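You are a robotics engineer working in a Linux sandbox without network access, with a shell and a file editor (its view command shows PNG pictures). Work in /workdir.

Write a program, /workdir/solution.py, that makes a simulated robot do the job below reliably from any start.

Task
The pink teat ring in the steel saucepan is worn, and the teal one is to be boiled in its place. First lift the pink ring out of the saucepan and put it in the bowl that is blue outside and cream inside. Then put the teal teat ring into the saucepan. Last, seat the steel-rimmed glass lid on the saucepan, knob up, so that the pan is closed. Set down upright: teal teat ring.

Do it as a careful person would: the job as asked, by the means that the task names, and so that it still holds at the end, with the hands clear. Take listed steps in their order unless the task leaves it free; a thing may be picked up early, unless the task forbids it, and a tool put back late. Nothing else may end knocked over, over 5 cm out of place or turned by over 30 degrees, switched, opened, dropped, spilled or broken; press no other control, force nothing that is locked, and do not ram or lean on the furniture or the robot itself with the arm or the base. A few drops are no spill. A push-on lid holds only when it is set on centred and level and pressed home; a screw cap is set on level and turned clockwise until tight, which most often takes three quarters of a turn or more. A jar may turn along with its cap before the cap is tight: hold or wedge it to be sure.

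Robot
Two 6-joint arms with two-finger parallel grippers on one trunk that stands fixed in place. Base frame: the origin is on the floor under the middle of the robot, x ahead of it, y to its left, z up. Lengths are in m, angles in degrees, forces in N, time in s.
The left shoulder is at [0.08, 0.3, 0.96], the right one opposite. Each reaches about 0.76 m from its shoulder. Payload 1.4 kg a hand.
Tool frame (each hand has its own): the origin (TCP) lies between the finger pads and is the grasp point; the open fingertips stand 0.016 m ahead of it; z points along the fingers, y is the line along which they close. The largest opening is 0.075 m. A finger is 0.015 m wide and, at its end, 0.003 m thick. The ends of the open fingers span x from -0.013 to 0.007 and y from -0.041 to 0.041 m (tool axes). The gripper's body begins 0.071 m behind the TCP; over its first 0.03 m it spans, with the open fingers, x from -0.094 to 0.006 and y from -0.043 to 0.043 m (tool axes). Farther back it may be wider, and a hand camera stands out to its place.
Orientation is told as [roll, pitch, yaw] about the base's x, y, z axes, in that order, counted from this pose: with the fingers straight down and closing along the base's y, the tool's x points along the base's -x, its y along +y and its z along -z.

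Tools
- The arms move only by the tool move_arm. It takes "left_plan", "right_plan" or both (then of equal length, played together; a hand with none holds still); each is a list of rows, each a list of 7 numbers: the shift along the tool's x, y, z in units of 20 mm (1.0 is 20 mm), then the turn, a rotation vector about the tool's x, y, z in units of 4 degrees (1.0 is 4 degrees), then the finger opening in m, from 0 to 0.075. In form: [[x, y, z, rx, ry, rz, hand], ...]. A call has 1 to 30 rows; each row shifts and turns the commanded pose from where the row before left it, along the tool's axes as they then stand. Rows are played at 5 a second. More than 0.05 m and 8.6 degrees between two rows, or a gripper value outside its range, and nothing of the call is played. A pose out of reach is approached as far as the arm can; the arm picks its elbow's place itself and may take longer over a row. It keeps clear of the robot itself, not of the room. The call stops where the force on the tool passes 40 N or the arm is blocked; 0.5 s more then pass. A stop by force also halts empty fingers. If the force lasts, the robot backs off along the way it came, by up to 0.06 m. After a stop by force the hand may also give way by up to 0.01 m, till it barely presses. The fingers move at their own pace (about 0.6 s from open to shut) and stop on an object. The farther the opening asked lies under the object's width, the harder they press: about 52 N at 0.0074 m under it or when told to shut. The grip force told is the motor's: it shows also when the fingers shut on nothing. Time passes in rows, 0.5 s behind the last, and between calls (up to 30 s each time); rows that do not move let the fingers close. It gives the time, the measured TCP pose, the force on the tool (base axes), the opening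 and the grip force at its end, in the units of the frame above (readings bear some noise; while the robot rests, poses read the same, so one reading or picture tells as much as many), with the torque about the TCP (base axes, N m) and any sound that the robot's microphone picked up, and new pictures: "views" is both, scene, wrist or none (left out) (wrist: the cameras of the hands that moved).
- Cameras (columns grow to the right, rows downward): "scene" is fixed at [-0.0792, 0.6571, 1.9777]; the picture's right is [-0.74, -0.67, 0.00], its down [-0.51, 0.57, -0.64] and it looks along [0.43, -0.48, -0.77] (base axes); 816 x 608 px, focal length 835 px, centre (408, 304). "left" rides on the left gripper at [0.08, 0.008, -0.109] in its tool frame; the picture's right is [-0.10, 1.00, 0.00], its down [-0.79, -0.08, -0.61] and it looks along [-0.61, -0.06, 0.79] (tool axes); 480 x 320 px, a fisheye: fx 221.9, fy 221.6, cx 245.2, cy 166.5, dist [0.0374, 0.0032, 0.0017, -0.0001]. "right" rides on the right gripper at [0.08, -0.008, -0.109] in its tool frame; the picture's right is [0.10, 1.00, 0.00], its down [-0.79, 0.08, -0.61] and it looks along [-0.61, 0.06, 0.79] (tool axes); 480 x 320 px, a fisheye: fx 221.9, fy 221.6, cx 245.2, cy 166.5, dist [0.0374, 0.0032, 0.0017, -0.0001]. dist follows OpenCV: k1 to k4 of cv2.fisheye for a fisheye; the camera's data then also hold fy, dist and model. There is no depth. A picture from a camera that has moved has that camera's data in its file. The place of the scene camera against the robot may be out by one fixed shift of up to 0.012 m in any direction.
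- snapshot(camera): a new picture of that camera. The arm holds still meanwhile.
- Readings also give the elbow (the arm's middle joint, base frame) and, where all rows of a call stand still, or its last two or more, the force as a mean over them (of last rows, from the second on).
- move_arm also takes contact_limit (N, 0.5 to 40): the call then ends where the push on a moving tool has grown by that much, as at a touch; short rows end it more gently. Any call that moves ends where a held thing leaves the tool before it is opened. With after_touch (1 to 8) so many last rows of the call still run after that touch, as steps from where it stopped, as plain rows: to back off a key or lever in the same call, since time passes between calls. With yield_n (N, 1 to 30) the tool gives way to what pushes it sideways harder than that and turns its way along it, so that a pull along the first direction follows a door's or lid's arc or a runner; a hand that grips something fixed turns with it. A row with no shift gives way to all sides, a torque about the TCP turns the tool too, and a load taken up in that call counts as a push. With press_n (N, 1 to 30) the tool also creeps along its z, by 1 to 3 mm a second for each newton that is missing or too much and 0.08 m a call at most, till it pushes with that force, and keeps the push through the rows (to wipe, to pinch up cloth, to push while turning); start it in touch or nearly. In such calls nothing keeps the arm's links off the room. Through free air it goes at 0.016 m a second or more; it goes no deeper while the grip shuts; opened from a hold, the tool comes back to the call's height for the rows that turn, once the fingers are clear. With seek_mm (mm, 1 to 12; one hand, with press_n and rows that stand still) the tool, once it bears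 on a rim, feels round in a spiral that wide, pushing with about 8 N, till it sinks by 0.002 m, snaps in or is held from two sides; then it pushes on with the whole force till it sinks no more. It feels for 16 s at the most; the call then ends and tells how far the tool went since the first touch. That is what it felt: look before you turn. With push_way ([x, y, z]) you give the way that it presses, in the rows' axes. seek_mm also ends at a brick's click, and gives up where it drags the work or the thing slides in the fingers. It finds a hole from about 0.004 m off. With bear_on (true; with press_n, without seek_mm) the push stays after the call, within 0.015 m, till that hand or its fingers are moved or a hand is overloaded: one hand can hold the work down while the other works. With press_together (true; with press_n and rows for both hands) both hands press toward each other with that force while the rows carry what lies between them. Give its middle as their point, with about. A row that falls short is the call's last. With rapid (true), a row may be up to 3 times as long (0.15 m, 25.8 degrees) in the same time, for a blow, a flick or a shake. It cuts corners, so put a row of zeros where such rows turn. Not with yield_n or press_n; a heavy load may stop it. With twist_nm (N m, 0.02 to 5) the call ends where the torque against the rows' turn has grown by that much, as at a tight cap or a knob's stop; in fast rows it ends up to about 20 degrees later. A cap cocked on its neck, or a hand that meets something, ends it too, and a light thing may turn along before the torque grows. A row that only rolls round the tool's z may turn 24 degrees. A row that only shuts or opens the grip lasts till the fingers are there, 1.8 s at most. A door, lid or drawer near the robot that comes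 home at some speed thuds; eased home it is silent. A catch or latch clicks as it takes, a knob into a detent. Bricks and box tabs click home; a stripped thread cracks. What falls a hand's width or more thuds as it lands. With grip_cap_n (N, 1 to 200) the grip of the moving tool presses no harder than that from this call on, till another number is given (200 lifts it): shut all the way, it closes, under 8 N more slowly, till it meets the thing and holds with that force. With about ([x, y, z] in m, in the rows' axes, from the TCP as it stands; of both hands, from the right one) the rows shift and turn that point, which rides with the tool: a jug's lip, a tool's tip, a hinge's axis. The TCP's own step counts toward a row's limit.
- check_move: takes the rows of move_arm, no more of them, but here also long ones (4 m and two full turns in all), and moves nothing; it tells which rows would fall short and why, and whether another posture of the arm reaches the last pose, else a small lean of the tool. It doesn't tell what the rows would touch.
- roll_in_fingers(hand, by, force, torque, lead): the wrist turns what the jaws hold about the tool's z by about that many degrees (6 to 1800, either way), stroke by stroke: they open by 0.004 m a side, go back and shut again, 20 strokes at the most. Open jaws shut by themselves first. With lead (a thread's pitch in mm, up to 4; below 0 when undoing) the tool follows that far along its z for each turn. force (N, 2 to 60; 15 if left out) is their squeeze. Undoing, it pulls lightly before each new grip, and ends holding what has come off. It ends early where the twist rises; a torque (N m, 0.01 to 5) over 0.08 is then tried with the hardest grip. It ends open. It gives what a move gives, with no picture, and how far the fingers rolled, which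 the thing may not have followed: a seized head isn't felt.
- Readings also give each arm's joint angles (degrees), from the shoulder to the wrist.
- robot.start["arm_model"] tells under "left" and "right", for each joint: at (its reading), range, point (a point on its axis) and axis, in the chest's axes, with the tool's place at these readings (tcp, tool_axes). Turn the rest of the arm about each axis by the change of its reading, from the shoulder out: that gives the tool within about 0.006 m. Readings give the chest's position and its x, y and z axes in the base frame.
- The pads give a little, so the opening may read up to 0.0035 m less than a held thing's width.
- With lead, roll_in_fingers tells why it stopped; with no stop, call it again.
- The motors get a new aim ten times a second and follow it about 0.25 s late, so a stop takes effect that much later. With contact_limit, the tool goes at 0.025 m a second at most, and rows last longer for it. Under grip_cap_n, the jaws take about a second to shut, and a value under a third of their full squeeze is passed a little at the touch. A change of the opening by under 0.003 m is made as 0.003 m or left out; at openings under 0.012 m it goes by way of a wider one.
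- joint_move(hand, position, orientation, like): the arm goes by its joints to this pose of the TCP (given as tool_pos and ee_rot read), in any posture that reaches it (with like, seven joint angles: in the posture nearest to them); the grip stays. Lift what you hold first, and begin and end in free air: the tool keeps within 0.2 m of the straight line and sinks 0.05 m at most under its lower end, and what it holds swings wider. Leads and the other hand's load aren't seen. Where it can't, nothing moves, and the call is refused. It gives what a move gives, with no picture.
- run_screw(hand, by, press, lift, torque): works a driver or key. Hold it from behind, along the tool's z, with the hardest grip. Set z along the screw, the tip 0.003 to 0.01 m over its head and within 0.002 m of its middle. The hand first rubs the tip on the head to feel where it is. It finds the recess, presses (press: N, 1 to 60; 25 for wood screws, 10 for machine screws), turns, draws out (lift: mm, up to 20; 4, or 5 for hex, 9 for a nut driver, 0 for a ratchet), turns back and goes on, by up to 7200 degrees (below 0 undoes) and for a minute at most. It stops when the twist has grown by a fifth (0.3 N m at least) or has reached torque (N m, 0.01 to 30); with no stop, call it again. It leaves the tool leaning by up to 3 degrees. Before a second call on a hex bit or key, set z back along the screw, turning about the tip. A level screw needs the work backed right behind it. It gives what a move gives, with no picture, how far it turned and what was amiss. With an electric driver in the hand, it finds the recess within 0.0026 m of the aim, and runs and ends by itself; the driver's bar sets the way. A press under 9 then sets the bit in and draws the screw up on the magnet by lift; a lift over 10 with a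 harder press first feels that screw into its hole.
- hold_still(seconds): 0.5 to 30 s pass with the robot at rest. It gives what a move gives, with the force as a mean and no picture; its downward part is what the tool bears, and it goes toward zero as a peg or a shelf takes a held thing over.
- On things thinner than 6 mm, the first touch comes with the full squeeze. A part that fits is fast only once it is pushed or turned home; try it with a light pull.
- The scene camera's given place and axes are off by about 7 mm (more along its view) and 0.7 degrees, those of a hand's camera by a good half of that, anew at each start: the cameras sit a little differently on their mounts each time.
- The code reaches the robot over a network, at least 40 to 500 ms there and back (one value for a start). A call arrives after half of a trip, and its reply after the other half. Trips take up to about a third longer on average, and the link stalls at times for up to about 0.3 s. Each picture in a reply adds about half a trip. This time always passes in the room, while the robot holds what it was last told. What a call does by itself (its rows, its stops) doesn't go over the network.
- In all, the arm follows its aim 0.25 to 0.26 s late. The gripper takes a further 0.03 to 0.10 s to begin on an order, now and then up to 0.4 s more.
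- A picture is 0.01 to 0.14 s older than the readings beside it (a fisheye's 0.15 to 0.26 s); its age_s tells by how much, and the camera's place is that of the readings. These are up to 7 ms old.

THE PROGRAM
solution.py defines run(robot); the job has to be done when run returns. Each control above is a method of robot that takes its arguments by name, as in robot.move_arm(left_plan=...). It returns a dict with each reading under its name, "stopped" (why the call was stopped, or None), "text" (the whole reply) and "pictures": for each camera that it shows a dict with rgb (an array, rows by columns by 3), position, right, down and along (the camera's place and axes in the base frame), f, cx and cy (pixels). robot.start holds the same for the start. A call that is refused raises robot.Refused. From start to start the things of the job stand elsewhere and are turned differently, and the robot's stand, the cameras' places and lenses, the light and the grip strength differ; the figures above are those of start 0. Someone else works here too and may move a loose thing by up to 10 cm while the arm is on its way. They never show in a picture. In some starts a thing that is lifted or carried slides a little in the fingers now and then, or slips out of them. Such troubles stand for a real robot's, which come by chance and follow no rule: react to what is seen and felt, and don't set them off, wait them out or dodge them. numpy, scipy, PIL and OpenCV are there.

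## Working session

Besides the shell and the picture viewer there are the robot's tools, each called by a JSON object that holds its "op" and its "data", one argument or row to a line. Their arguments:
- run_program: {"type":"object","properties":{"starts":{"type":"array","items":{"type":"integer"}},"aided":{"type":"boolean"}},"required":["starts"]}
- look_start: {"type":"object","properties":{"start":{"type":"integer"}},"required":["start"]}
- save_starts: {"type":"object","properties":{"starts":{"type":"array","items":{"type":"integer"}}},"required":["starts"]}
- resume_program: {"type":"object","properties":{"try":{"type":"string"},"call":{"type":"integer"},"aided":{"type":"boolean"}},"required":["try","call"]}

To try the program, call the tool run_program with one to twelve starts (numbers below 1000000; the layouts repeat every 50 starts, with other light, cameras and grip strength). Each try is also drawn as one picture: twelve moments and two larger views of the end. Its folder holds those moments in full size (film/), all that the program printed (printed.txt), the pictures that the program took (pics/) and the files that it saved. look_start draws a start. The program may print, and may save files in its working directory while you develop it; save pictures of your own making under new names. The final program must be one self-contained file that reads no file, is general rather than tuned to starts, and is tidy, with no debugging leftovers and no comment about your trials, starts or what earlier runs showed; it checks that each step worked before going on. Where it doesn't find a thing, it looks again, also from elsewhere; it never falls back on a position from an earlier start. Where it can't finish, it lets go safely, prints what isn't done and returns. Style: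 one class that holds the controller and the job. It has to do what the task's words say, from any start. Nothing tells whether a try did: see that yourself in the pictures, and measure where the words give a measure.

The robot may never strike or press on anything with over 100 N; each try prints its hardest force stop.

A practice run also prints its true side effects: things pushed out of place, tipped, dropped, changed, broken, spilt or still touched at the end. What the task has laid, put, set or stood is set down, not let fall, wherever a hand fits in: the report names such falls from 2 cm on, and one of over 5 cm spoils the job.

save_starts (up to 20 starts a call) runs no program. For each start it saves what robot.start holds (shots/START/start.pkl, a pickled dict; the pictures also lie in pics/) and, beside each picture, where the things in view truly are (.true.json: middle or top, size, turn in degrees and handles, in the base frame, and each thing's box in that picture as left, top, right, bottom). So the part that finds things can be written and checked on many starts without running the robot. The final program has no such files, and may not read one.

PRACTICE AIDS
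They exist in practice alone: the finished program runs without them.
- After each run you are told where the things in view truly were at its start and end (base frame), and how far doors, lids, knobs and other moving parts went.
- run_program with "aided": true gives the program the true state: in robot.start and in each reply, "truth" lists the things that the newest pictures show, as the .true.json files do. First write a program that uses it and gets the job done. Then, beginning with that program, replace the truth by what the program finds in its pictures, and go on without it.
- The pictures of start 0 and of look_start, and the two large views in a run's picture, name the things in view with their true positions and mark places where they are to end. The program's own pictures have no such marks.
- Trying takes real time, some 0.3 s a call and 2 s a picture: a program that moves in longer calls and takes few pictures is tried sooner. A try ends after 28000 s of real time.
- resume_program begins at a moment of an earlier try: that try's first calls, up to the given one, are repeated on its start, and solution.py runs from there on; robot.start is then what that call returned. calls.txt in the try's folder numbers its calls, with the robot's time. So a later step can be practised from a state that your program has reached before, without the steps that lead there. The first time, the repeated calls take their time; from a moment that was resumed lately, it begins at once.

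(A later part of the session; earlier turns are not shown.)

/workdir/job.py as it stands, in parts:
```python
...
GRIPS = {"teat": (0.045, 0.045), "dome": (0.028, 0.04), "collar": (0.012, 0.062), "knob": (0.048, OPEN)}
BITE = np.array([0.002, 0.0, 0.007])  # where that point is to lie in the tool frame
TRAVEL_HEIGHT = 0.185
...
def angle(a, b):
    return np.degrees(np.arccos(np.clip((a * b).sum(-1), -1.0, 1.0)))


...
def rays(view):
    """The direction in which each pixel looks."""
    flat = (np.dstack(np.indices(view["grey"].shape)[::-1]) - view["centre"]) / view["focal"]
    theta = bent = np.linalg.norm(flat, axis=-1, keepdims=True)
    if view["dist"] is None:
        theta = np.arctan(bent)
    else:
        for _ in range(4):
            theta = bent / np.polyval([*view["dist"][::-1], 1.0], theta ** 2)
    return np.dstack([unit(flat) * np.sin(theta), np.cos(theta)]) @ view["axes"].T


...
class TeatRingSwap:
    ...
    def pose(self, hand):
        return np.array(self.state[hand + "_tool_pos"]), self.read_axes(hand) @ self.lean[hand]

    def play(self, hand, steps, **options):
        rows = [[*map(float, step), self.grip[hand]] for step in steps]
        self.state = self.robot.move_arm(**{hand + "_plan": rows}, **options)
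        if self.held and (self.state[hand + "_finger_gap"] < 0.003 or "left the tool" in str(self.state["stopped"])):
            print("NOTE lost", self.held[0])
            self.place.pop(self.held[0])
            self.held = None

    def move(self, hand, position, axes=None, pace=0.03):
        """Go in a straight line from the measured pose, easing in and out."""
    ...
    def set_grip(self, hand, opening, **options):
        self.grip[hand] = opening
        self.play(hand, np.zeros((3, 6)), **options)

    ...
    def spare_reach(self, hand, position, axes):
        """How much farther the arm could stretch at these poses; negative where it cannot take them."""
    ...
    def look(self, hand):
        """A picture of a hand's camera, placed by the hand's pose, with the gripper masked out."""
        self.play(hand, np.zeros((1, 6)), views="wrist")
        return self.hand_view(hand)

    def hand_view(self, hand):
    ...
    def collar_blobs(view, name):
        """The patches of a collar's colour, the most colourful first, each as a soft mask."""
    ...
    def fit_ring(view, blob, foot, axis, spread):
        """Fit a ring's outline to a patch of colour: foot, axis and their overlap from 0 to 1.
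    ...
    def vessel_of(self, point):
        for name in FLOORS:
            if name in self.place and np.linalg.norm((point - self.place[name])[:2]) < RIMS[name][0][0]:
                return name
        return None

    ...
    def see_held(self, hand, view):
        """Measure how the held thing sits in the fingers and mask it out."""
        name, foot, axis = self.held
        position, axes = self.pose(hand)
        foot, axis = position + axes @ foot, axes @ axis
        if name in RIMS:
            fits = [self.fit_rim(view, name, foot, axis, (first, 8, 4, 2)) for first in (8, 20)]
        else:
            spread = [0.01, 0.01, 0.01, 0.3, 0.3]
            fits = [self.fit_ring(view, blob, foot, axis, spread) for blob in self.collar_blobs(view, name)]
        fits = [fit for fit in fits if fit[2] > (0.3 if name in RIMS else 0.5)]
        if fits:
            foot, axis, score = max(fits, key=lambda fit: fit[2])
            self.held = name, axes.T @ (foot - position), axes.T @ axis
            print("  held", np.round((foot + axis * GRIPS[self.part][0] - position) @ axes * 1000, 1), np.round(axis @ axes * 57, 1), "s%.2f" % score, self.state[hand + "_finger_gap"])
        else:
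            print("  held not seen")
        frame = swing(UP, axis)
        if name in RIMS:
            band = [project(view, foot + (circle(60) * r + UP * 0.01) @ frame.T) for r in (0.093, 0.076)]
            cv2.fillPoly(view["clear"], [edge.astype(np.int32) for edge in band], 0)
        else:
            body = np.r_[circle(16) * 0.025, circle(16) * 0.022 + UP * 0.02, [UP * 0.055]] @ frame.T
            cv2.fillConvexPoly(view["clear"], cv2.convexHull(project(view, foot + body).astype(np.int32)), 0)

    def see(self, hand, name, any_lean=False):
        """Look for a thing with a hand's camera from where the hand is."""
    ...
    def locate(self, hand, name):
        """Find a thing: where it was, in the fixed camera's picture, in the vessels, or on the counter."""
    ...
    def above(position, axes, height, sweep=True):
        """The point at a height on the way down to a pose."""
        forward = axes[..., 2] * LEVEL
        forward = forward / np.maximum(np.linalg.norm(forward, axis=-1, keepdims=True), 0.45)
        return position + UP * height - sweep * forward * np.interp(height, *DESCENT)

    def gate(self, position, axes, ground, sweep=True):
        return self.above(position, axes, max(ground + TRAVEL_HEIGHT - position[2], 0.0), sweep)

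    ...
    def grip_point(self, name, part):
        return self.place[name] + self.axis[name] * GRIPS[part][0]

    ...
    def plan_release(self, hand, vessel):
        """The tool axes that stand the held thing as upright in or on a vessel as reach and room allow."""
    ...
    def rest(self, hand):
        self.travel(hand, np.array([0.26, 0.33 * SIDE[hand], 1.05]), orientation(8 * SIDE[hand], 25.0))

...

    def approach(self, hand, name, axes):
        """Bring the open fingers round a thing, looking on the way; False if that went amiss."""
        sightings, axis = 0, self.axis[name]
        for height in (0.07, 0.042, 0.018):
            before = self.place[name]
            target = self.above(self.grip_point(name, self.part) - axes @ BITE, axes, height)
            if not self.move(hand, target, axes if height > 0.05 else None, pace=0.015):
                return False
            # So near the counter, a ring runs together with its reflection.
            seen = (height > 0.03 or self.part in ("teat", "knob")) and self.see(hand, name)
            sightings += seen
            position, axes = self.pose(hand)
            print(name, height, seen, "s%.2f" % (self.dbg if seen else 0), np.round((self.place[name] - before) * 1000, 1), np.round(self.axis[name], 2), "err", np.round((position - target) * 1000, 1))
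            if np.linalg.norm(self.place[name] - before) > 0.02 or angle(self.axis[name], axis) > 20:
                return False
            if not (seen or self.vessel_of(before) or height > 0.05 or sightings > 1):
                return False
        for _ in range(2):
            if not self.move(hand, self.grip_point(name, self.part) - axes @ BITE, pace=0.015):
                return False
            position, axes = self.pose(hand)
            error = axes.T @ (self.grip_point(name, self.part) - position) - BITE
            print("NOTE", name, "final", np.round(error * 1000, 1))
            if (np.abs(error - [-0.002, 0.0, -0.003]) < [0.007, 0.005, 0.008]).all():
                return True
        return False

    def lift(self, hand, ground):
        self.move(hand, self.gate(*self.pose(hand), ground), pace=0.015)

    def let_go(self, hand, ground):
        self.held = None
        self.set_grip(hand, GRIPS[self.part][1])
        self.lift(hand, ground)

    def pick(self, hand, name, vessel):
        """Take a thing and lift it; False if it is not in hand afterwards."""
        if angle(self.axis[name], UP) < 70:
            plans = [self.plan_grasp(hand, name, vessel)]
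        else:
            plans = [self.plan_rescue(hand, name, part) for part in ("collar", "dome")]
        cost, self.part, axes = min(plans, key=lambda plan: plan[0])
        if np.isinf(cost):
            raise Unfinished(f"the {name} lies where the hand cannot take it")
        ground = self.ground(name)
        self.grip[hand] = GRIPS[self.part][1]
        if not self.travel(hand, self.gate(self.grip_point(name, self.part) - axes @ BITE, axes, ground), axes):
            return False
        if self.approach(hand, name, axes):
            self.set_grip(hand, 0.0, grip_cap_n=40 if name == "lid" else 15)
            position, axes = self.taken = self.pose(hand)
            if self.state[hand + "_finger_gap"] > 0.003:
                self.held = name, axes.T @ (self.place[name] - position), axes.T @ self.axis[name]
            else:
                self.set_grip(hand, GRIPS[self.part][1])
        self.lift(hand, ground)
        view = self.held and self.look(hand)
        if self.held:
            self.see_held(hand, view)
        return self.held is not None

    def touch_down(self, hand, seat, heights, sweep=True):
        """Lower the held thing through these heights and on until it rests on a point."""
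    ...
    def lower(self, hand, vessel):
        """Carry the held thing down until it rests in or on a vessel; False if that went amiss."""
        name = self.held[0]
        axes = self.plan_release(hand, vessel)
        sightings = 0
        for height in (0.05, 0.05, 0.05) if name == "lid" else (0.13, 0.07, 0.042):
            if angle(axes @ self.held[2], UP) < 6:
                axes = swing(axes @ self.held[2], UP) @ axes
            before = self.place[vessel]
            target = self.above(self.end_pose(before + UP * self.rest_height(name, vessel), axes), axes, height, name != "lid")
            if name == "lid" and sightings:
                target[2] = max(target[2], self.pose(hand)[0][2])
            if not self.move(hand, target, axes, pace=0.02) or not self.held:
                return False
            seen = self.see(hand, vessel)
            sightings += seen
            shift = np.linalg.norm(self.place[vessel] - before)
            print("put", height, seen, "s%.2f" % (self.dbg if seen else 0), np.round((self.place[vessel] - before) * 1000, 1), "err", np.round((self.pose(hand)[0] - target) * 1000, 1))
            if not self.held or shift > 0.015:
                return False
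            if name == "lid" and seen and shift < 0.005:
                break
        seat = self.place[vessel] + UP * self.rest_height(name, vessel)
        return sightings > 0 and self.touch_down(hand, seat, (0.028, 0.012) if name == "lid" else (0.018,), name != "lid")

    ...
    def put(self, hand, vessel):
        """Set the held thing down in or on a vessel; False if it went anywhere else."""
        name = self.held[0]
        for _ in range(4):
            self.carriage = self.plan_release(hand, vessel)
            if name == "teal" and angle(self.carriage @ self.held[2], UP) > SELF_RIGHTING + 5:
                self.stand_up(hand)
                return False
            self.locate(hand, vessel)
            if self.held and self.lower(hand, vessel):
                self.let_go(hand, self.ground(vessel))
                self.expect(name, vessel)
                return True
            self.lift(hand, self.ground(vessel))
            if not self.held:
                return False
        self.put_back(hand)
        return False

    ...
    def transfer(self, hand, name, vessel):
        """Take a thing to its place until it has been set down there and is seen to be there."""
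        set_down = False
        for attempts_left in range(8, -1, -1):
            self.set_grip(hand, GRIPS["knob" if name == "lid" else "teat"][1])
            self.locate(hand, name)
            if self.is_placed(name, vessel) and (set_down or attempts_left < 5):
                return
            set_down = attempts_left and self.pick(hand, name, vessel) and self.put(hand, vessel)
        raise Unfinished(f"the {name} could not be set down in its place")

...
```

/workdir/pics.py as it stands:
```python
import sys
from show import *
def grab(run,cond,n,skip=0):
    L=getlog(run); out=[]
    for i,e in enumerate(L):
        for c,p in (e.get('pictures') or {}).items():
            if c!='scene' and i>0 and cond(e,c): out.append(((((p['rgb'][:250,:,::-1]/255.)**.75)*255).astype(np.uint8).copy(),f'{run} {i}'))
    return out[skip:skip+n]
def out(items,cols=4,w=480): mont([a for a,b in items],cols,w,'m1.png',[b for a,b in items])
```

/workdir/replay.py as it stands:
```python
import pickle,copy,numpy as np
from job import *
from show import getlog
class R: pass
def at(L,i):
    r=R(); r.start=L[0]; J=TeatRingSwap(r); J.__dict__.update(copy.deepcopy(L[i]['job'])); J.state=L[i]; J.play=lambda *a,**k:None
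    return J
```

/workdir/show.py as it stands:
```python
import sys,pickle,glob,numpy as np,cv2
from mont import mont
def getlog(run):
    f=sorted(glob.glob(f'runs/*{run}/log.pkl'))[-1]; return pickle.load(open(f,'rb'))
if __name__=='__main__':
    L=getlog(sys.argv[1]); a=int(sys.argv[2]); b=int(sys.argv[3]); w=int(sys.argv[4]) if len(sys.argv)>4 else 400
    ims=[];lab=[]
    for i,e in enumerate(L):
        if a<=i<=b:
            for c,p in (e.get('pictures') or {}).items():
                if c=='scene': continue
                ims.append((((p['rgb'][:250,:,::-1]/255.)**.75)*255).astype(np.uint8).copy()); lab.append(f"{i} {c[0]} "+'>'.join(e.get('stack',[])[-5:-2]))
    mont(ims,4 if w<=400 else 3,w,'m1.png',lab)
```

View /workdir/m1.png

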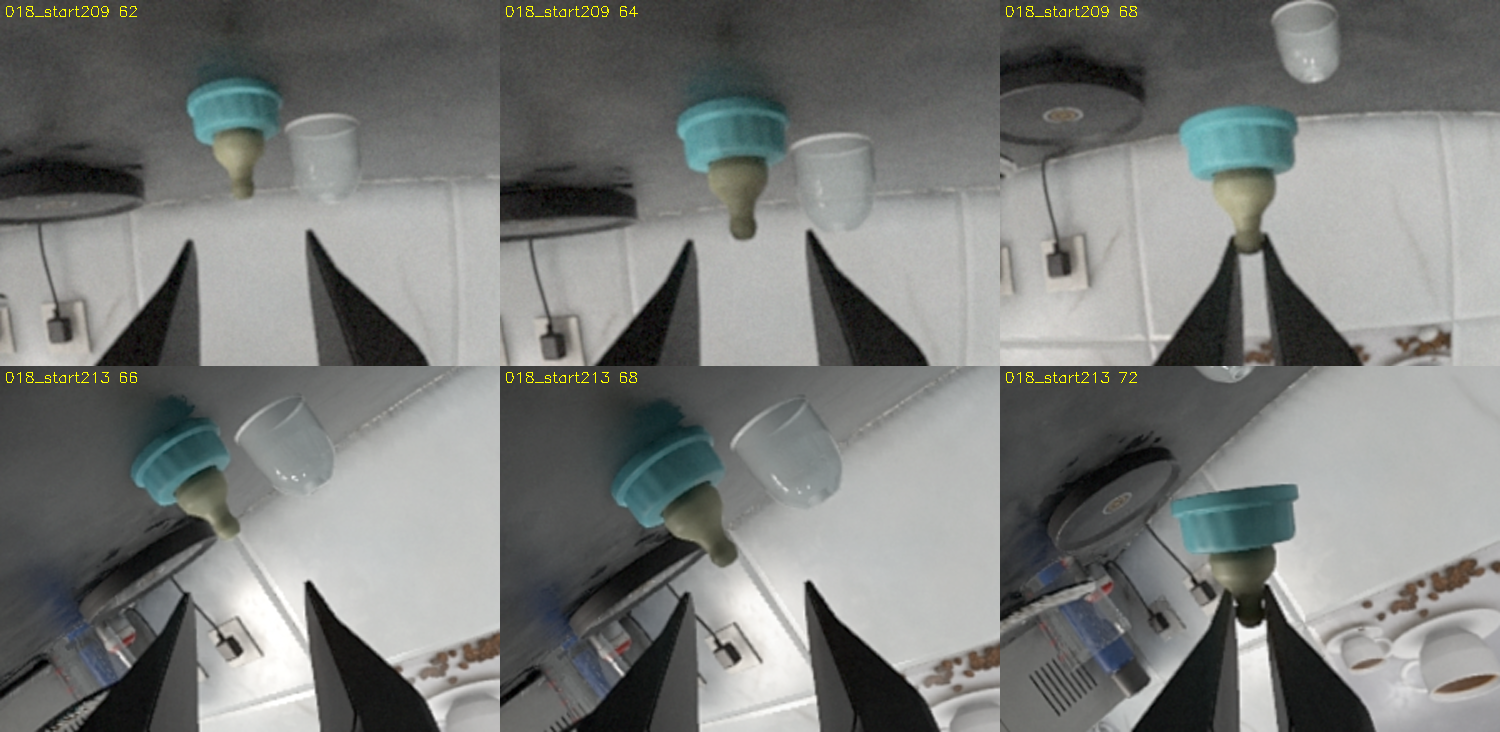

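```bash
cd /workdir && python - <<'EOF'
s=open('job.py').read()
def rep(a,b,cnt=1):
    global s
    assert s.count(a)>=1,a
    s=s.replace(a,b)
rep('''        if self.held and (self.state[hand + "_finger_gap"] < 0.003 or "left the tool" in str(self.state["stopped"])):
            print("NOTE lost", self.held[0])
''','''        if self.held and "left the tool" in str(self.state["stopped"]):
            # The thing may only have slid: the fingers tell once they have come to rest.
            still = {hand + "_plan": [[0.0] * 6 + [self.grip[hand]]] * 3}
            self.state = dict(self.robot.move_arm(**still, **options), stopped=self.state["stopped"])
        if self.held and self.state[hand + "_finger_gap"] < 0.003:
            print("NOTE lost", self.held[0])
''')
a=s.index("    def approach("); b=s.index("    def let_go(")
s=s[:a]+'''    def approach(self, hand, name, axes):
        """Bring the open fingers round a thing, looking on the way; False if that went amiss."""
        sightings, axis = 0, self.axis[name]
        for height in (0.07, 0.042, 0.018, 0.0, 0.0, 0.0):
            before = self.place[name]
            target = self.above(self.grip_point(name, self.part) - axes @ BITE, axes, height)
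            if not self.move(hand, target, axes if height > 0.05 else None, pace=0.015):
                return False
            seen = self.see(hand, name)
            sightings += seen
            position, axes = self.pose(hand)
            print(name, height, seen, "s%.2f" % (self.dbg if seen else 0), np.round((self.place[name] - before) * 1000, 1), np.round(self.axis[name], 2), "err", np.round((position - target) * 1000, 1))
            if np.linalg.norm(self.place[name] - before) > 0.02 or angle(self.axis[name], axis) > 20:
                return False
            if not (seen or self.vessel_of(before) or height > 0.05 or sightings > 1):
                return False
            error = axes.T @ (self.grip_point(name, self.part) - position) - BITE
            if height == 0: print("NOTE", name, "final", np.round(error * 1000, 1))
            if height == 0 and (np.abs(error - [0.0, 0.0, -0.002]) < [0.005, 0.005, 0.006]).all():
                return True
        return False

    def lift(self, hand, ground):
        """Rise to the travelling height: straight up with a thing in hand, as far as the arm reaches."""
        position, axes = self.pose(hand)
        for sweep in (0.0, 0.35, 0.7, 1.0) if self.held else (1.0,):
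            top = self.gate(position, axes, ground, sweep)
            if self.spare_reach(hand, top, axes) > 0.01:
                break
        self.move(hand, top, pace=0.015)

'''+s[b:]
rep('''        if self.approach(hand, name, axes):
            self.set_grip(hand, 0.0, grip_cap_n=40 if name == "lid" else 15)
            position, axes = self.taken = self.pose(hand)
            if self.state[hand + "_finger_gap"] > 0.003:
                self.held = name, axes.T @ (self.place[name] - position), axes.T @ self.axis[name]
            else:
                self.set_grip(hand, GRIPS[self.part][1])
        self.lift(hand, ground)
''','''        if self.approach(hand, name, axes) and not self.grasp(hand, name, choosy):
            self.held = None
            self.set_grip(hand, GRIPS[self.part][1])
        self.lift(hand, ground)
''')
rep('''    def pick(self, hand, name, vessel):
''','''    def grasp(self, hand, name, choosy):
        """Shut the fingers; True if they hold the thing, and when choosy, hold it well between the pads."""
        self.set_grip(hand, 0.0, grip_cap_n=40 if name == "lid" else 15)
        view = self.look(hand)
        if self.state[hand + "_finger_gap"] < 0.003:
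            return False
        position, axes = self.taken = self.pose(hand)
        self.held = name, axes.T @ (self.place[name] - position), axes.T @ self.axis[name]
        self.see_held(hand, view)
        _, foot, axis = self.held
        x, _, z = foot + axis * GRIPS[self.part][0]
        firm = self.part != "teat" or (x < 0.012 and z < 0.014 and self.state[hand + "_finger_gap"] < 0.016)
        if not firm: print("NOTE not firm")
        return firm or not choosy

    def pick(self, hand, name, vessel, choosy):
''')
rep("self.pick(hand, name, vessel) and","self.pick(hand, name, vessel, attempts_left > 5) and")
rep('''        for _ in range(4):
            self.carriage = self.plan_release(hand, vessel)
''','''        for attempt in range(5):
            self.carriage = self.plan_release(hand, vessel)
''')
rep('''            self.locate(hand, vessel)
            if self.held and self.lower(hand, vessel):''','''            if attempt > 1:
                self.locate(hand, vessel)
            if self.held and self.lower(hand, vessel):''')
rep('''            if not self.held or shift > 0.015:
''','''            if not (self.held and sightings) or shift > 0.015:
''')
rep("return sightings > 0 and self.touch_down(","return self.touch_down(")
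rep("BITE = np.array([0.002, 0.0, 0.007])","BITE = np.array([0.002, 0.0, 0.006])")
open('job.py','w').write(s)
EOF
echo '{}' > drops.json; cat > t_d.py <<'EOF'
from replay import *
for run in ('018_start209','018_start321','018_start322'):
  L=getlog(run)
  for i,e in enumerate(L):
    if i and e.get('pictures') and 'lower' in e['stack'] and e['job']['held'][0]=='teal':
        J=at(L,i); v=J.hand_view('left'); name,foot,axis=J.held; p,a=J.pose('left')
        print(run,i,[(round(J.fit_ring(v,b,p+a@foot,a@axis,[.01,.01,.01,.3,.3])[2],2),int(b.sum())) for b in J.collar_blobs(v,'teal')]); last=i
from pics import *
out([((((L[i]['pictures']['left']['rgb'][:220,100:400,::-1]/255.)**.7)*255).astype(np.uint8).copy(),f'{run} {i}') for i in (last-2,last)],2,400)
EOF
python t_d.py
```

```text
018_start209 73 [(np.float64(0.94), 2279)]
018_start209 75 [(np.float64(0.91), 2176)]
018_start209 77 [(np.float64(0.35), 515)]
018_start321 108 [(np.float64(0.94), 2462)]
018_start321 110 [(np.float64(0.92), 2370)]
018_start321 112 [(np.float64(0.01), 97), (np.float64(0.0), 120)]
018_start322 130 [(np.float64(0.93), 2272)]
018_start322 132 [(np.float64(0.91), 2192)]
018_start322 134 [(np.float64(0.0), 75), (np.float64(0.0), 81)]
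```

View /workdir/m1.png

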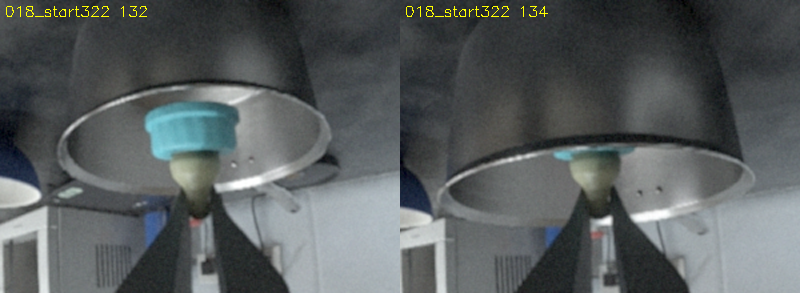

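```bash
cd /workdir && sed -i 's/fit\[2\] > (0.3 if name in RIMS else 0.5)/fit[2] > (0.3 if name in RIMS else 0.8)/' job.py && python -c "import job"
```

```text
(no output)
```

{"op": "run_program", "data": {
  "starts": [209,213,320,326,327,328,329,330,331,332,333,335],
  "aided": true
}}

```text
start 209: the program ran to its end; ended at 253 s after 156 calls; force stops 0; side effects: none; picture: runs/019_start209/film.png
truly, at the start (base frame, m): teat ring middle [0.5, 0.08, 0.881], turned -90.0 degrees; cereal bowl middle [0.462, -0.211, 0.884], turned -135.0 degrees; teat ring middle [0.738, 0.253, 0.876], turned -97.0 degrees; saucepan middle [0.583, 0.08, 0.899], turned 0.0 degrees; saucepan lid middle [0.572, 0.396, 0.879], turned 126.0 degrees; top drawer middle [0.549, 0.247, 0.706], slid to 0.0 (shut 0.0, open 0.38); kitchen scale tare button middle [0.632, -0.329, 0.869], slid to -0.0 (shut 0.0, open 0.002); spare teat cover middle [0.8, 0.3, 0.875], turned -90.0 degrees; kitchen scale middle [0.715, -0.27, 0.859], turned -87.0 degrees; teat cover middle [0.637, 0.633, 0.875], turned -90.0 degrees; middle drawer middle [0.539, 0.247, 0.478], slid to 0.0 (shut 0.0, open 0.38); pan cupboard left door middle [0.369, -0.236, 0.454], turned to 0.0 degrees (shut 0.0, open 100.0)
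truly, at the end (base frame, m): teat ring middle [0.46, -0.211, 0.884], turned -119.0 degrees; cereal bowl middle [0.462, -0.211, 0.884], turned -135.0 degrees; teat ring middle [0.493, 0.085, 0.881], turned -116.0 degrees; saucepan middle [0.583, 0.08, 0.899], turned 0.0 degrees; saucepan lid middle [0.5, 0.079, 0.965], turned 87.0 degrees; kitchen scale tare button middle [0.632, -0.329, 0.869], slid to -0.0 (shut 0.0, open 0.002)
truly, parts that move: top drawer slides from 0 (shut) to 380 (open) mm: 0 at the start, 0 to 0 on the way, 0 at the end; kitchen scale tare button slides from 0 (shut) to 2 (open) mm: -0 at the start, -0 to -0 on the way, -0 at the end; middle drawer slides from 0 (shut) to 380 (open) mm: 0 at the start, 0 to 0 on the way, 0 at the end; pan cupboard left door turns from 0 (shut) to 100 (open) degrees: 0 at the start, 0 to 0 on the way, 0 at the end; microwave door turns from 0 (shut) to 100 (open) degrees: 0 at the start, 0 to 0 on the way, 0 at the end; kettle switch turns from 0 (shut) to 14 (open) degrees: 0 at the start, 0 to 0 on the way, 0 at the end; kettle lid turns from 0 (shut) to 85 (open) degrees: -0 at the start, -0 to -0 on the way, -0 at the end

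start 213: the program ran to its end; ended at 203 s after 115 calls; force stops 0; side effects: none; picture: runs/019_start213/film.png
truly, at the start (base frame, m): teat ring middle [0.55, 0.03, 0.881], turned -90.0 degrees; cereal bowl middle [0.541, -0.344, 0.884], turned -93.0 degrees; teat ring middle [0.782, 0.23, 0.876], turned -57.0 degrees; saucepan middle [0.633, 0.03, 0.899], turned 0.0 degrees; saucepan lid middle [0.548, 0.348, 0.879], turned 71.0 degrees; kitchen scale tare button middle [0.682, -0.379, 0.869], slid to -0.0 (shut 0.0, open 0.002); top drawer middle [0.599, 0.197, 0.706], slid to 0.0 (shut 0.0, open 0.38); kitchen scale middle [0.765, -0.32, 0.859], turned -87.0 degrees; teat cover middle [0.687, 0.583, 0.875], turned -90.0 degrees; pan cupboard left door middle [0.419, -0.286, 0.454], turned to 0.0 degrees (shut 0.0, open 100.0)
truly, at the end (base frame, m): teat ring middle [0.537, -0.344, 0.884], turned -129.0 degrees; cereal bowl middle [0.541, -0.344, 0.884], turned -93.0 degrees; teat ring middle [0.546, 0.028, 0.881], turned -52.0 degrees; saucepan middle [0.633, 0.03, 0.899], turned 0.0 degrees; saucepan lid middle [0.551, 0.03, 0.965], turned 38.0 degrees
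truly, parts that move: kitchen scale tare button slides from 0 (shut) to 2 (open) mm: -0 at the start, -0 to -0 on the way, -0 at the end; top drawer slides from 0 (shut) to 380 (open) mm: 0 at the start, 0 to 0 on the way, 0 at the end; pan cupboard left door turns from 0 (shut) to 100 (open) degrees: 0 at the start, 0 to 0 on the way, 0 at the end; microwave door turns from 0 (shut) to 100 (open) degrees: 0 at the start, 0 to 0 on the way, 0 at the end; kettle switch turns from 0 (shut) to 14 (open) degrees: 0 at the start, 0 to 0 on the way, 0 at the end; kettle lid turns from 0 (shut) to 85 (open) degrees: -0 at the start, -0 to -0 on the way, -0 at the end

start 320: the program ran to its end; ended at 306 s after 213 calls; force stops 0; side effects: spare ring was dropped, not set down; teat ring was let fall 8 cm into its place; picture: runs/019_start320/film.png
truly, at the start (base frame, m): teat ring middle [0.5, -0.02, 0.881], turned -90.0 degrees; cereal bowl middle [0.446, -0.213, 0.884], turned 97.0 degrees; teat ring middle [0.674, 0.182, 0.876], turned 111.0 degrees; saucepan middle [0.583, -0.02, 0.899], turned 0.0 degrees; saucepan lid middle [0.454, 0.291, 0.879], turned 139.0 degrees; top drawer middle [0.549, 0.147, 0.706], slid to 0.0 (shut 0.0, open 0.38); teat cover middle [0.637, 0.533, 0.875], turned -90.0 degrees; kitchen scale middle [0.715, -0.37, 0.859], turned -87.0 degrees; spare teat cover middle [0.8, 0.2, 0.875], turned -90.0 degrees; pan cupboard left door middle [0.369, -0.336, 0.454], turned to 0.0 degrees (shut 0.0, open 100.0)
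truly, at the end (base frame, m): teat ring middle [0.459, -0.213, 0.873], turned -99.0 degrees; cereal bowl middle [0.446, -0.213, 0.884], turned 97.0 degrees; teat ring middle [0.494, -0.015, 0.881], turned 87.0 degrees; saucepan middle [0.583, -0.02, 0.899], turned 0.0 degrees; saucepan lid middle [0.501, -0.02, 0.965], turned 105.0 degrees
truly, parts that move: top drawer slides from 0 (shut) to 380 (open) mm: 0 at the start, 0 to 0 on the way, 0 at the end; pan cupboard left door turns from 0 (shut) to 100 (open) degrees: 0 at the start, 0 to 0 on the way, 0 at the end; kitchen scale tare button slides from 0 (shut) to 2 (open) mm: -0 at the start, -0 to -0 on the way, -0 at the end; kettle switch turns from 0 (shut) to 14 (open) degrees: 0 at the start, 0 to 0 on the way, 0 at the end; middle drawer slides from 0 (shut) to 380 (open) mm: 0 at the start, 0 to 0 on the way, 0 at the end

start 326: the program ran to its end; ended at 201 s after 123 calls; force stops 0; side effects: none; picture: runs/019_start326/film.png
truly, at the start (base frame, m): teat ring middle [0.5, -0.02, 0.881], turned -90.0 degrees; cereal bowl middle [0.502, -0.33, 0.884], turned -1.0 degrees; teat ring middle [0.661, 0.206, 0.876], turned -2.0 degrees; saucepan middle [0.583, -0.02, 0.899], turned 0.0 degrees; saucepan lid middle [0.412, 0.238, 0.879], turned -156.0 degrees; top drawer middle [0.549, 0.147, 0.706], slid to 0.0 (shut 0.0, open 0.38); kitchen scale tare button middle [0.632, -0.429, 0.869], slid to -0.0 (shut 0.0, open 0.002); teat cover middle [0.637, 0.533, 0.875], turned -90.0 degrees; kitchen scale middle [0.715, -0.37, 0.859], turned -87.0 degrees; pan cupboard left door middle [0.369, -0.336, 0.454], turned to 0.0 degrees (shut 0.0, open 100.0)
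truly, at the end (base frame, m): teat ring middle [0.501, -0.33, 0.884], turned -129.0 degrees; cereal bowl middle [0.502, -0.33, 0.884], turned -1.0 degrees; teat ring middle [0.498, -0.017, 0.881], turned -34.0 degrees; saucepan middle [0.583, -0.02, 0.899], turned 0.0 degrees; saucepan lid middle [0.499, -0.021, 0.965], turned 177.0 degrees; kitchen scale tare button middle [0.632, -0.429, 0.869], slid to -0.0 (shut 0.0, open 0.002)
truly, parts that move: top drawer slides from 0 (shut) to 380 (open) mm: 0 at the start, 0 to 0 on the way, 0 at the end; kitchen scale tare button slides from 0 (shut) to 2 (open) mm: -0 at the start, -0 to -0 on the way, -0 at the end; pan cupboard left door turns from 0 (shut) to 100 (open) degrees: 0 at the start, 0 to 0 on the way, 0 at the end; microwave door turns from 0 (shut) to 100 (open) degrees: 0 at the start, 0 to 0 on the way, 0 at the end; kitchen timer dial turns from 0 (shut) to 355 (open) degrees: 0 at the start, 0 to 0 on the way, 0 at the end; kettle switch turns from 0 (shut) to 14 (open) degrees: 0 at the start, 0 to 0 on the way, 0 at the end; kettle lid turns from 0 (shut) to 85 (open) degrees: -0 at the start, -0 to -0 on the way, -0 at the end

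start 327: the program ran to its end; ended at 242 s after 163 calls; force stops 0; side effects: none; picture: runs/019_start327/film.png
truly, at the start (base frame, m): teat ring middle [0.5, 0.03, 0.881], turned -90.0 degrees; cereal bowl middle [0.442, -0.202, 0.884], turned -151.0 degrees; teat ring middle [0.702, 0.186, 0.876], turned -41.0 degrees; saucepan middle [0.583, 0.03, 0.899], turned 0.0 degrees; saucepan lid middle [0.454, 0.336, 0.879], turned 110.0 degrees; top drawer middle [0.549, 0.197, 0.706], slid to 0.0 (shut 0.0, open 0.38); kitchen scale middle [0.715, -0.32, 0.859], turned -87.0 degrees; pan cupboard left door middle [0.369, -0.286, 0.454], turned to 0.0 degrees (shut 0.0, open 100.0); teat cover middle [0.637, 0.583, 0.875], turned -90.0 degrees
truly, at the end (base frame, m): teat ring middle [0.44, -0.201, 0.884], turned -111.0 degrees; cereal bowl middle [0.442, -0.202, 0.884], turned -151.0 degrees; teat ring middle [0.496, 0.034, 0.881], turned -64.0 degrees; saucepan middle [0.583, 0.03, 0.899], turned 0.0 degrees; saucepan lid middle [0.501, 0.029, 0.966], turned 74.0 degrees
truly, parts that move: top drawer slides from 0 (shut) to 380 (open) mm: 0 at the start, 0 to 0 on the way, 0 at the end; pan cupboard left door turns from 0 (shut) to 100 (open) degrees: 0 at the start, 0 to 0 on the way, 0 at the end; kitchen scale tare button slides from 0 (shut) to 2 (open) mm: -0 at the start, -0 to -0 on the way, -0 at the end; kettle switch turns from 0 (shut) to 14 (open) degrees: 0 at the start, 0 to 0 on the way, 0 at the end; middle drawer slides from 0 (shut) to 380 (open) mm: 0 at the start, 0 to 0 on the way, 0 at the end

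start 328: the program ran to its end; ended at 175 s after 113 calls; force stops 0; side effects: none; picture: runs/019_start328/film.png
truly, at the start (base frame, m): teat ring middle [0.5, 0.03, 0.881], turned -90.0 degrees; cereal bowl middle [0.439, -0.171, 0.884], turned 106.0 degrees; teat ring middle [0.731, 0.245, 0.876], turned 12.0 degrees; saucepan middle [0.583, 0.03, 0.899], turned 0.0 degrees; saucepan lid middle [0.494, 0.375, 0.879], turned -154.0 degrees; top drawer middle [0.549, 0.197, 0.706], slid to 0.0 (shut 0.0, open 0.38); kitchen scale tare button middle [0.632, -0.379, 0.869], slid to -0.0 (shut 0.0, open 0.002); teat cover middle [0.637, 0.583, 0.875], turned -90.0 degrees; spare teat cover middle [0.8, 0.25, 0.875], turned -90.0 degrees; kitchen scale middle [0.715, -0.32, 0.859], turned -87.0 degrees; pan cupboard left door middle [0.369, -0.286, 0.454], turned to 0.0 degrees (shut 0.0, open 100.0); middle drawer middle [0.539, 0.197, 0.478], slid to 0.0 (shut 0.0, open 0.38)
truly, at the end (base frame, m): teat ring middle [0.438, -0.173, 0.884], turned -109.0 degrees; cereal bowl middle [0.439, -0.171, 0.884], turned 106.0 degrees; teat ring middle [0.499, 0.035, 0.881], turned -15.0 degrees; saucepan middle [0.583, 0.03, 0.899], turned 0.0 degrees; saucepan lid middle [0.5, 0.03, 0.965], turned 165.0 degrees; kitchen scale tare button middle [0.632, -0.379, 0.869], slid to -0.0 (shut 0.0, open 0.002)
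truly, parts that move: top drawer slides from 0 (shut) to 380 (open) mm: 0 at the start, 0 to 0 on the way, 0 at the end; kitchen scale tare button slides from 0 (shut) to 2 (open) mm: -0 at the start, -0 to -0 on the way, -0 at the end; pan cupboard left door turns from 0 (shut) to 100 (open) degrees: 0 at the start, 0 to 0 on the way, 0 at the end; middle drawer slides from 0 (shut) to 380 (open) mm: 0 at the start, 0 to 0 on the way, 0 at the end; kettle switch turns from 0 (shut) to 14 (open) degrees: 0 at the start, 0 to 0 on the way, 0 at the end; kettle lid turns from 0 (shut) to 85 (open) degrees: -0 at the start, -0 to -0 on the way, -0 at the end

start 329: the program ran to its end; ended at 165 s after 109 calls; force stops 0; side effects: none; picture: runs/019_start329/film.png
truly, at the start (base frame, m): teat ring middle [0.5, 0.03, 0.881], turned -90.0 degrees; cereal bowl middle [0.489, -0.301, 0.884], turned -101.0 degrees; teat ring middle [0.715, 0.263, 0.876], turned -36.0 degrees; saucepan middle [0.583, 0.03, 0.899], turned 0.0 degrees; saucepan lid middle [0.411, 0.288, 0.879], turned -22.0 degrees; top drawer middle [0.549, 0.197, 0.706], slid to 0.0 (shut 0.0, open 0.38); kitchen scale tare button middle [0.632, -0.379, 0.869], slid to -0.0 (shut 0.0, open 0.002); kitchen scale middle [0.715, -0.32, 0.859], turned -87.0 degrees; pan cupboard left door middle [0.369, -0.286, 0.454], turned to 0.0 degrees (shut 0.0, open 100.0); teat cover middle [0.637, 0.583, 0.875], turned -90.0 degrees
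truly, at the end (base frame, m): teat ring middle [0.489, -0.302, 0.884], turned -125.0 degrees; cereal bowl middle [0.489, -0.301, 0.884], turned -101.0 degrees; teat ring middle [0.497, 0.036, 0.881], turned -66.0 degrees; saucepan middle [0.583, 0.03, 0.899], turned 0.0 degrees; saucepan lid middle [0.499, 0.03, 0.965], turned -55.0 degrees; kitchen scale tare button middle [0.632, -0.379, 0.869], slid to -0.0 (shut 0.0, open 0.002)
truly, parts that move: top drawer slides from 0 (shut) to 380 (open) mm: 0 at the start, 0 to 0 on the way, 0 at the end; kitchen scale tare button slides from 0 (shut) to 2 (open) mm: -0 at the start, -0 to -0 on the way, -0 at the end; pan cupboard left door turns from 0 (shut) to 100 (open) degrees: 0 at the start, 0 to 0 on the way, 0 at the end; microwave door turns from 0 (shut) to 100 (open) degrees: 0 at the start, 0 to 0 on the way, 0 at the end; kettle switch turns from 0 (shut) to 14 (open) degrees: 0 at the start, 0 to 0 on the way, 0 at the end; kettle lid turns from 0 (shut) to 85 (open) degrees: -0 at the start, -0 to -0 on the way, -0 at the end

start 330: the program ran to its end; ended at 230 s after 145 calls; force stops 0; side effects: none; picture: runs/019_start330/film.png
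truly, at the start (base frame, m): teat ring middle [0.5, -0.02, 0.881], turned -90.0 degrees; cereal bowl middle [0.457, -0.247, 0.884], turned 174.0 degrees; teat ring middle [0.689, 0.163, 0.876], turned -134.0 degrees; saucepan middle [0.583, -0.02, 0.899], turned 0.0 degrees; saucepan lid middle [0.42, 0.214, 0.879], turned -2.0 degrees; top drawer middle [0.549, 0.147, 0.706], slid to 0.0 (shut 0.0, open 0.38); kitchen scale tare button middle [0.632, -0.429, 0.869], slid to -0.0 (shut 0.0, open 0.002); teat cover middle [0.637, 0.533, 0.875], turned -90.0 degrees; kitchen scale middle [0.715, -0.37, 0.859], turned -87.0 degrees; pan cupboard left door middle [0.369, -0.336, 0.454], turned to 0.0 degrees (shut 0.0, open 100.0)
truly, at the end (base frame, m): teat ring middle [0.457, -0.247, 0.884], turned -112.0 degrees; cereal bowl middle [0.457, -0.247, 0.884], turned 173.0 degrees; teat ring middle [0.499, -0.015, 0.881], turned -149.0 degrees; saucepan middle [0.583, -0.02, 0.899], turned 0.0 degrees; saucepan lid middle [0.501, -0.021, 0.966], turned -27.0 degrees; kitchen scale tare button middle [0.632, -0.429, 0.869], slid to -0.0 (shut 0.0, open 0.002)
truly, parts that move: top drawer slides from 0 (shut) to 380 (open) mm: 0 at the start, 0 to 0 on the way, 0 at the end; kitchen scale tare button slides from 0 (shut) to 2 (open) mm: -0 at the start, -0 to -0 on the way, -0 at the end; pan cupboard left door turns from 0 (shut) to 100 (open) degrees: 0 at the start, 0 to 0 on the way, 0 at the end; kettle switch turns from 0 (shut) to 14 (open) degrees: 0 at the start, 0 to 0 on the way, 0 at the end; middle drawer slides from 0 (shut) to 380 (open) mm: 0 at the start, 0 to 0 on the way, 0 at the end

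start 331: the program ran to its end; ended at 200 s after 111 calls; force stops 0; side effects: none; picture: runs/019_start331/film.png
truly, at the start (base frame, m): teat ring middle [0.55, 0.03, 0.881], turned -90.0 degrees; cereal bowl middle [0.511, -0.207, 0.884], turned -86.0 degrees; teat ring middle [0.655, 0.23, 0.876], turned -173.0 degrees; saucepan middle [0.633, 0.03, 0.899], turned 0.0 degrees; saucepan lid middle [0.47, 0.321, 0.879], turned -175.0 degrees; top drawer middle [0.599, 0.197, 0.706], slid to 0.0 (shut 0.0, open 0.38); kitchen scale tare button middle [0.682, -0.379, 0.869], slid to -0.0 (shut 0.0, open 0.002); teat cover middle [0.687, 0.583, 0.875], turned -90.0 degrees; pan cupboard left door middle [0.419, -0.286, 0.454], turned to 0.0 degrees (shut 0.0, open 100.0)
truly, at the end (base frame, m): teat ring middle [0.509, -0.206, 0.884], turned -112.0 degrees; cereal bowl middle [0.511, -0.207, 0.884], turned -86.0 degrees; teat ring middle [0.544, 0.033, 0.881], turned 169.0 degrees; saucepan middle [0.633, 0.03, 0.899], turned 0.0 degrees; saucepan lid middle [0.551, 0.03, 0.966], turned 155.0 degrees
truly, parts that move: top drawer slides from 0 (shut) to 380 (open) mm: 0 at the start, 0 to 0 on the way, 0 at the end; kitchen scale tare button slides from 0 (shut) to 2 (open) mm: -0 at the start, -0 to -0 on the way, -0 at the end; pan cupboard left door turns from 0 (shut) to 100 (open) degrees: 0 at the start, 0 to 0 on the way, 0 at the end; kettle switch turns from 0 (shut) to 14 (open) degrees: 0 at the start, 0 to 0 on the way, 0 at the end; middle drawer slides from 0 (shut) to 380 (open) mm: 0 at the start, 0 to 0 on the way, 0 at the end

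start 332: the program ran to its end; ended at 189 s after 114 calls; force stops 0; side effects: none; picture: runs/019_start332/film.png
truly, at the start (base frame, m): teat ring middle [0.55, -0.02, 0.881], turned -90.0 degrees; cereal bowl middle [0.463, -0.23, 0.884], turned -85.0 degrees; teat ring middle [0.779, 0.182, 0.876], turned 128.0 degrees; saucepan middle [0.633, -0.02, 0.899], turned 0.0 degrees; saucepan lid middle [0.485, 0.287, 0.879], turned -94.0 degrees; top drawer middle [0.599, 0.147, 0.706], slid to 0.0 (shut 0.0, open 0.38); teat cover middle [0.687, 0.533, 0.875], turned -90.0 degrees; pan cupboard left door middle [0.419, -0.336, 0.454], turned to 0.0 degrees (shut 0.0, open 100.0)
truly, at the end (base frame, m): teat ring middle [0.461, -0.229, 0.884], turned -110.0 degrees; cereal bowl middle [0.463, -0.23, 0.884], turned -85.0 degrees; teat ring middle [0.549, -0.015, 0.881], turned 110.0 degrees; saucepan middle [0.633, -0.02, 0.899], turned 0.0 degrees; saucepan lid middle [0.55, -0.021, 0.965], turned -126.0 degrees
truly, parts that move: top drawer slides from 0 (shut) to 380 (open) mm: 0 at the start, 0 to 0 on the way, 0 at the end; pan cupboard left door turns from 0 (shut) to 100 (open) degrees: 0 at the start, 0 to 0 on the way, 0 at the end; kitchen scale tare button slides from 0 (shut) to 2 (open) mm: -0 at the start, -0 to -0 on the way, -0 at the end; kettle switch turns from 0 (shut) to 14 (open) degrees: 0 at the start, 0 to 0 on the way, 0 at the end; kettle lid turns from 0 (shut) to 85 (open) degrees: -0 at the start, -0 to -0 on the way, -0 at the end

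start 333: the program ran to its end; ended at 203 s after 143 calls; force stops 0; side effects: none; picture: runs/019_start333/film.png
truly, at the start (base frame, m): teat ring middle [0.5, 0.03, 0.881], turned -90.0 degrees; cereal bowl middle [0.403, -0.212, 0.884], turned 48.0 degrees; teat ring middle [0.678, 0.276, 0.876], turned -139.0 degrees; saucepan middle [0.583, 0.03, 0.899], turned 0.0 degrees; saucepan lid middle [0.504, 0.293, 0.879], turned -180.0 degrees; kitchen scale tare button middle [0.632, -0.379, 0.869], slid to -0.0 (shut 0.0, open 0.002); kitchen scale middle [0.715, -0.32, 0.859], turned -87.0 degrees; measuring jug middle [0.83, -0.197, 0.922], turned -90.0 degrees; teat cover middle [0.637, 0.583, 0.875], turned -90.0 degrees; microwave door middle [0.668, -0.634, 0.991], turned to 0.0 degrees (shut 0.0, open 100.0); spare teat cover middle [0.8, 0.25, 0.875], turned -90.0 degrees
truly, at the end (base frame, m): teat ring middle [0.401, -0.212, 0.884], turned -112.0 degrees; cereal bowl middle [0.403, -0.212, 0.884], turned 48.0 degrees; teat ring middle [0.495, 0.031, 0.881], turned -165.0 degrees; saucepan middle [0.583, 0.03, 0.899], turned 0.0 degrees; saucepan lid middle [0.499, 0.031, 0.966], turned 149.0 degrees; kitchen scale tare button middle [0.632, -0.379, 0.869], slid to -0.0 (shut 0.0, open 0.002)
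truly, parts that move: kitchen scale tare button slides from 0 (shut) to 2 (open) mm: -0 at the start, -0 to -0 on the way, -0 at the end; microwave door turns from 0 (shut) to 100 (open) degrees: 0 at the start, 0 to 0 on the way, 0 at the end; top drawer slides from 0 (shut) to 380 (open) mm: 0 at the start, 0 to 0 on the way, 0 at the end; kettle lid turns from 0 (shut) to 85 (open) degrees: -0 at the start, -0 to -0 on the way, -0 at the end; kettle switch turns from 0 (shut) to 14 (open) degrees: 0 at the start, 0 to 0 on the way, 0 at the end; middle drawer slides from 0 (shut) to 380 (open) mm: 0 at the start, 0 to 0 on the way, 0 at the end

start 335: the program ran to its end; ended at 208 s after 142 calls; force stops 0; side effects: none; picture: runs/019_start335/film.png
truly, at the start (base frame, m): teat ring middle [0.5, -0.02, 0.881], turned -90.0 degrees; cereal bowl middle [0.453, -0.314, 0.884], turned -61.0 degrees; teat ring middle [0.727, 0.207, 0.876], turned -18.0 degrees; saucepan middle [0.583, -0.02, 0.899], turned 0.0 degrees; saucepan lid middle [0.469, 0.297, 0.879], turned 0.0 degrees; top drawer middle [0.549, 0.147, 0.706], slid to 0.0 (shut 0.0, open 0.38); teat cover middle [0.637, 0.533, 0.875], turned -90.0 degrees; kitchen scale tare button middle [0.632, -0.429, 0.869], slid to -0.0 (shut 0.0, open 0.002); spare teat cover middle [0.8, 0.2, 0.875], turned -90.0 degrees; kitchen scale middle [0.715, -0.37, 0.859], turned -87.0 degrees; pan cupboard left door middle [0.369, -0.336, 0.454], turned to 0.0 degrees (shut 0.0, open 100.0)
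truly, at the end (base frame, m): teat ring middle [0.453, -0.314, 0.884], turned -111.0 degrees; cereal bowl middle [0.453, -0.314, 0.884], turned -61.0 degrees; teat ring middle [0.488, -0.045, 0.881], turned -47.0 degrees; saucepan middle [0.574, -0.035, 0.899], turned 11.0 degrees; saucepan lid middle [0.491, -0.049, 0.965], turned -34.0 degrees; kitchen scale tare button middle [0.632, -0.429, 0.869], slid to -0.0 (shut 0.0, open 0.002)
truly, parts that move: top drawer slides from 0 (shut) to 380 (open) mm: 0 at the start, 0 to 0 on the way, 0 at the end; kitchen scale tare button slides from 0 (shut) to 2 (open) mm: -0 at the start, -0 to -0 on the way, -0 at the end; pan cupboard left door turns from 0 (shut) to 100 (open) degrees: 0 at the start, 0 to 0 on the way, 0 at the end; microwave door turns from 0 (shut) to 100 (open) degrees: 0 at the start, 0 to 0 on the way, 0 at the end; kettle switch turns from 0 (shut) to 14 (open) degrees: 0 at the start, 0 to 0 on the way, 0 at the end; kettle lid turns from 0 (shut) to 85 (open) degrees: -0 at the start, -0 to -0 on the way, -0 at the end; middle drawer slides from 0 (shut) to 380 (open) mm: 0 at the start, 0 to 0 on the way, 0 at the end
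```

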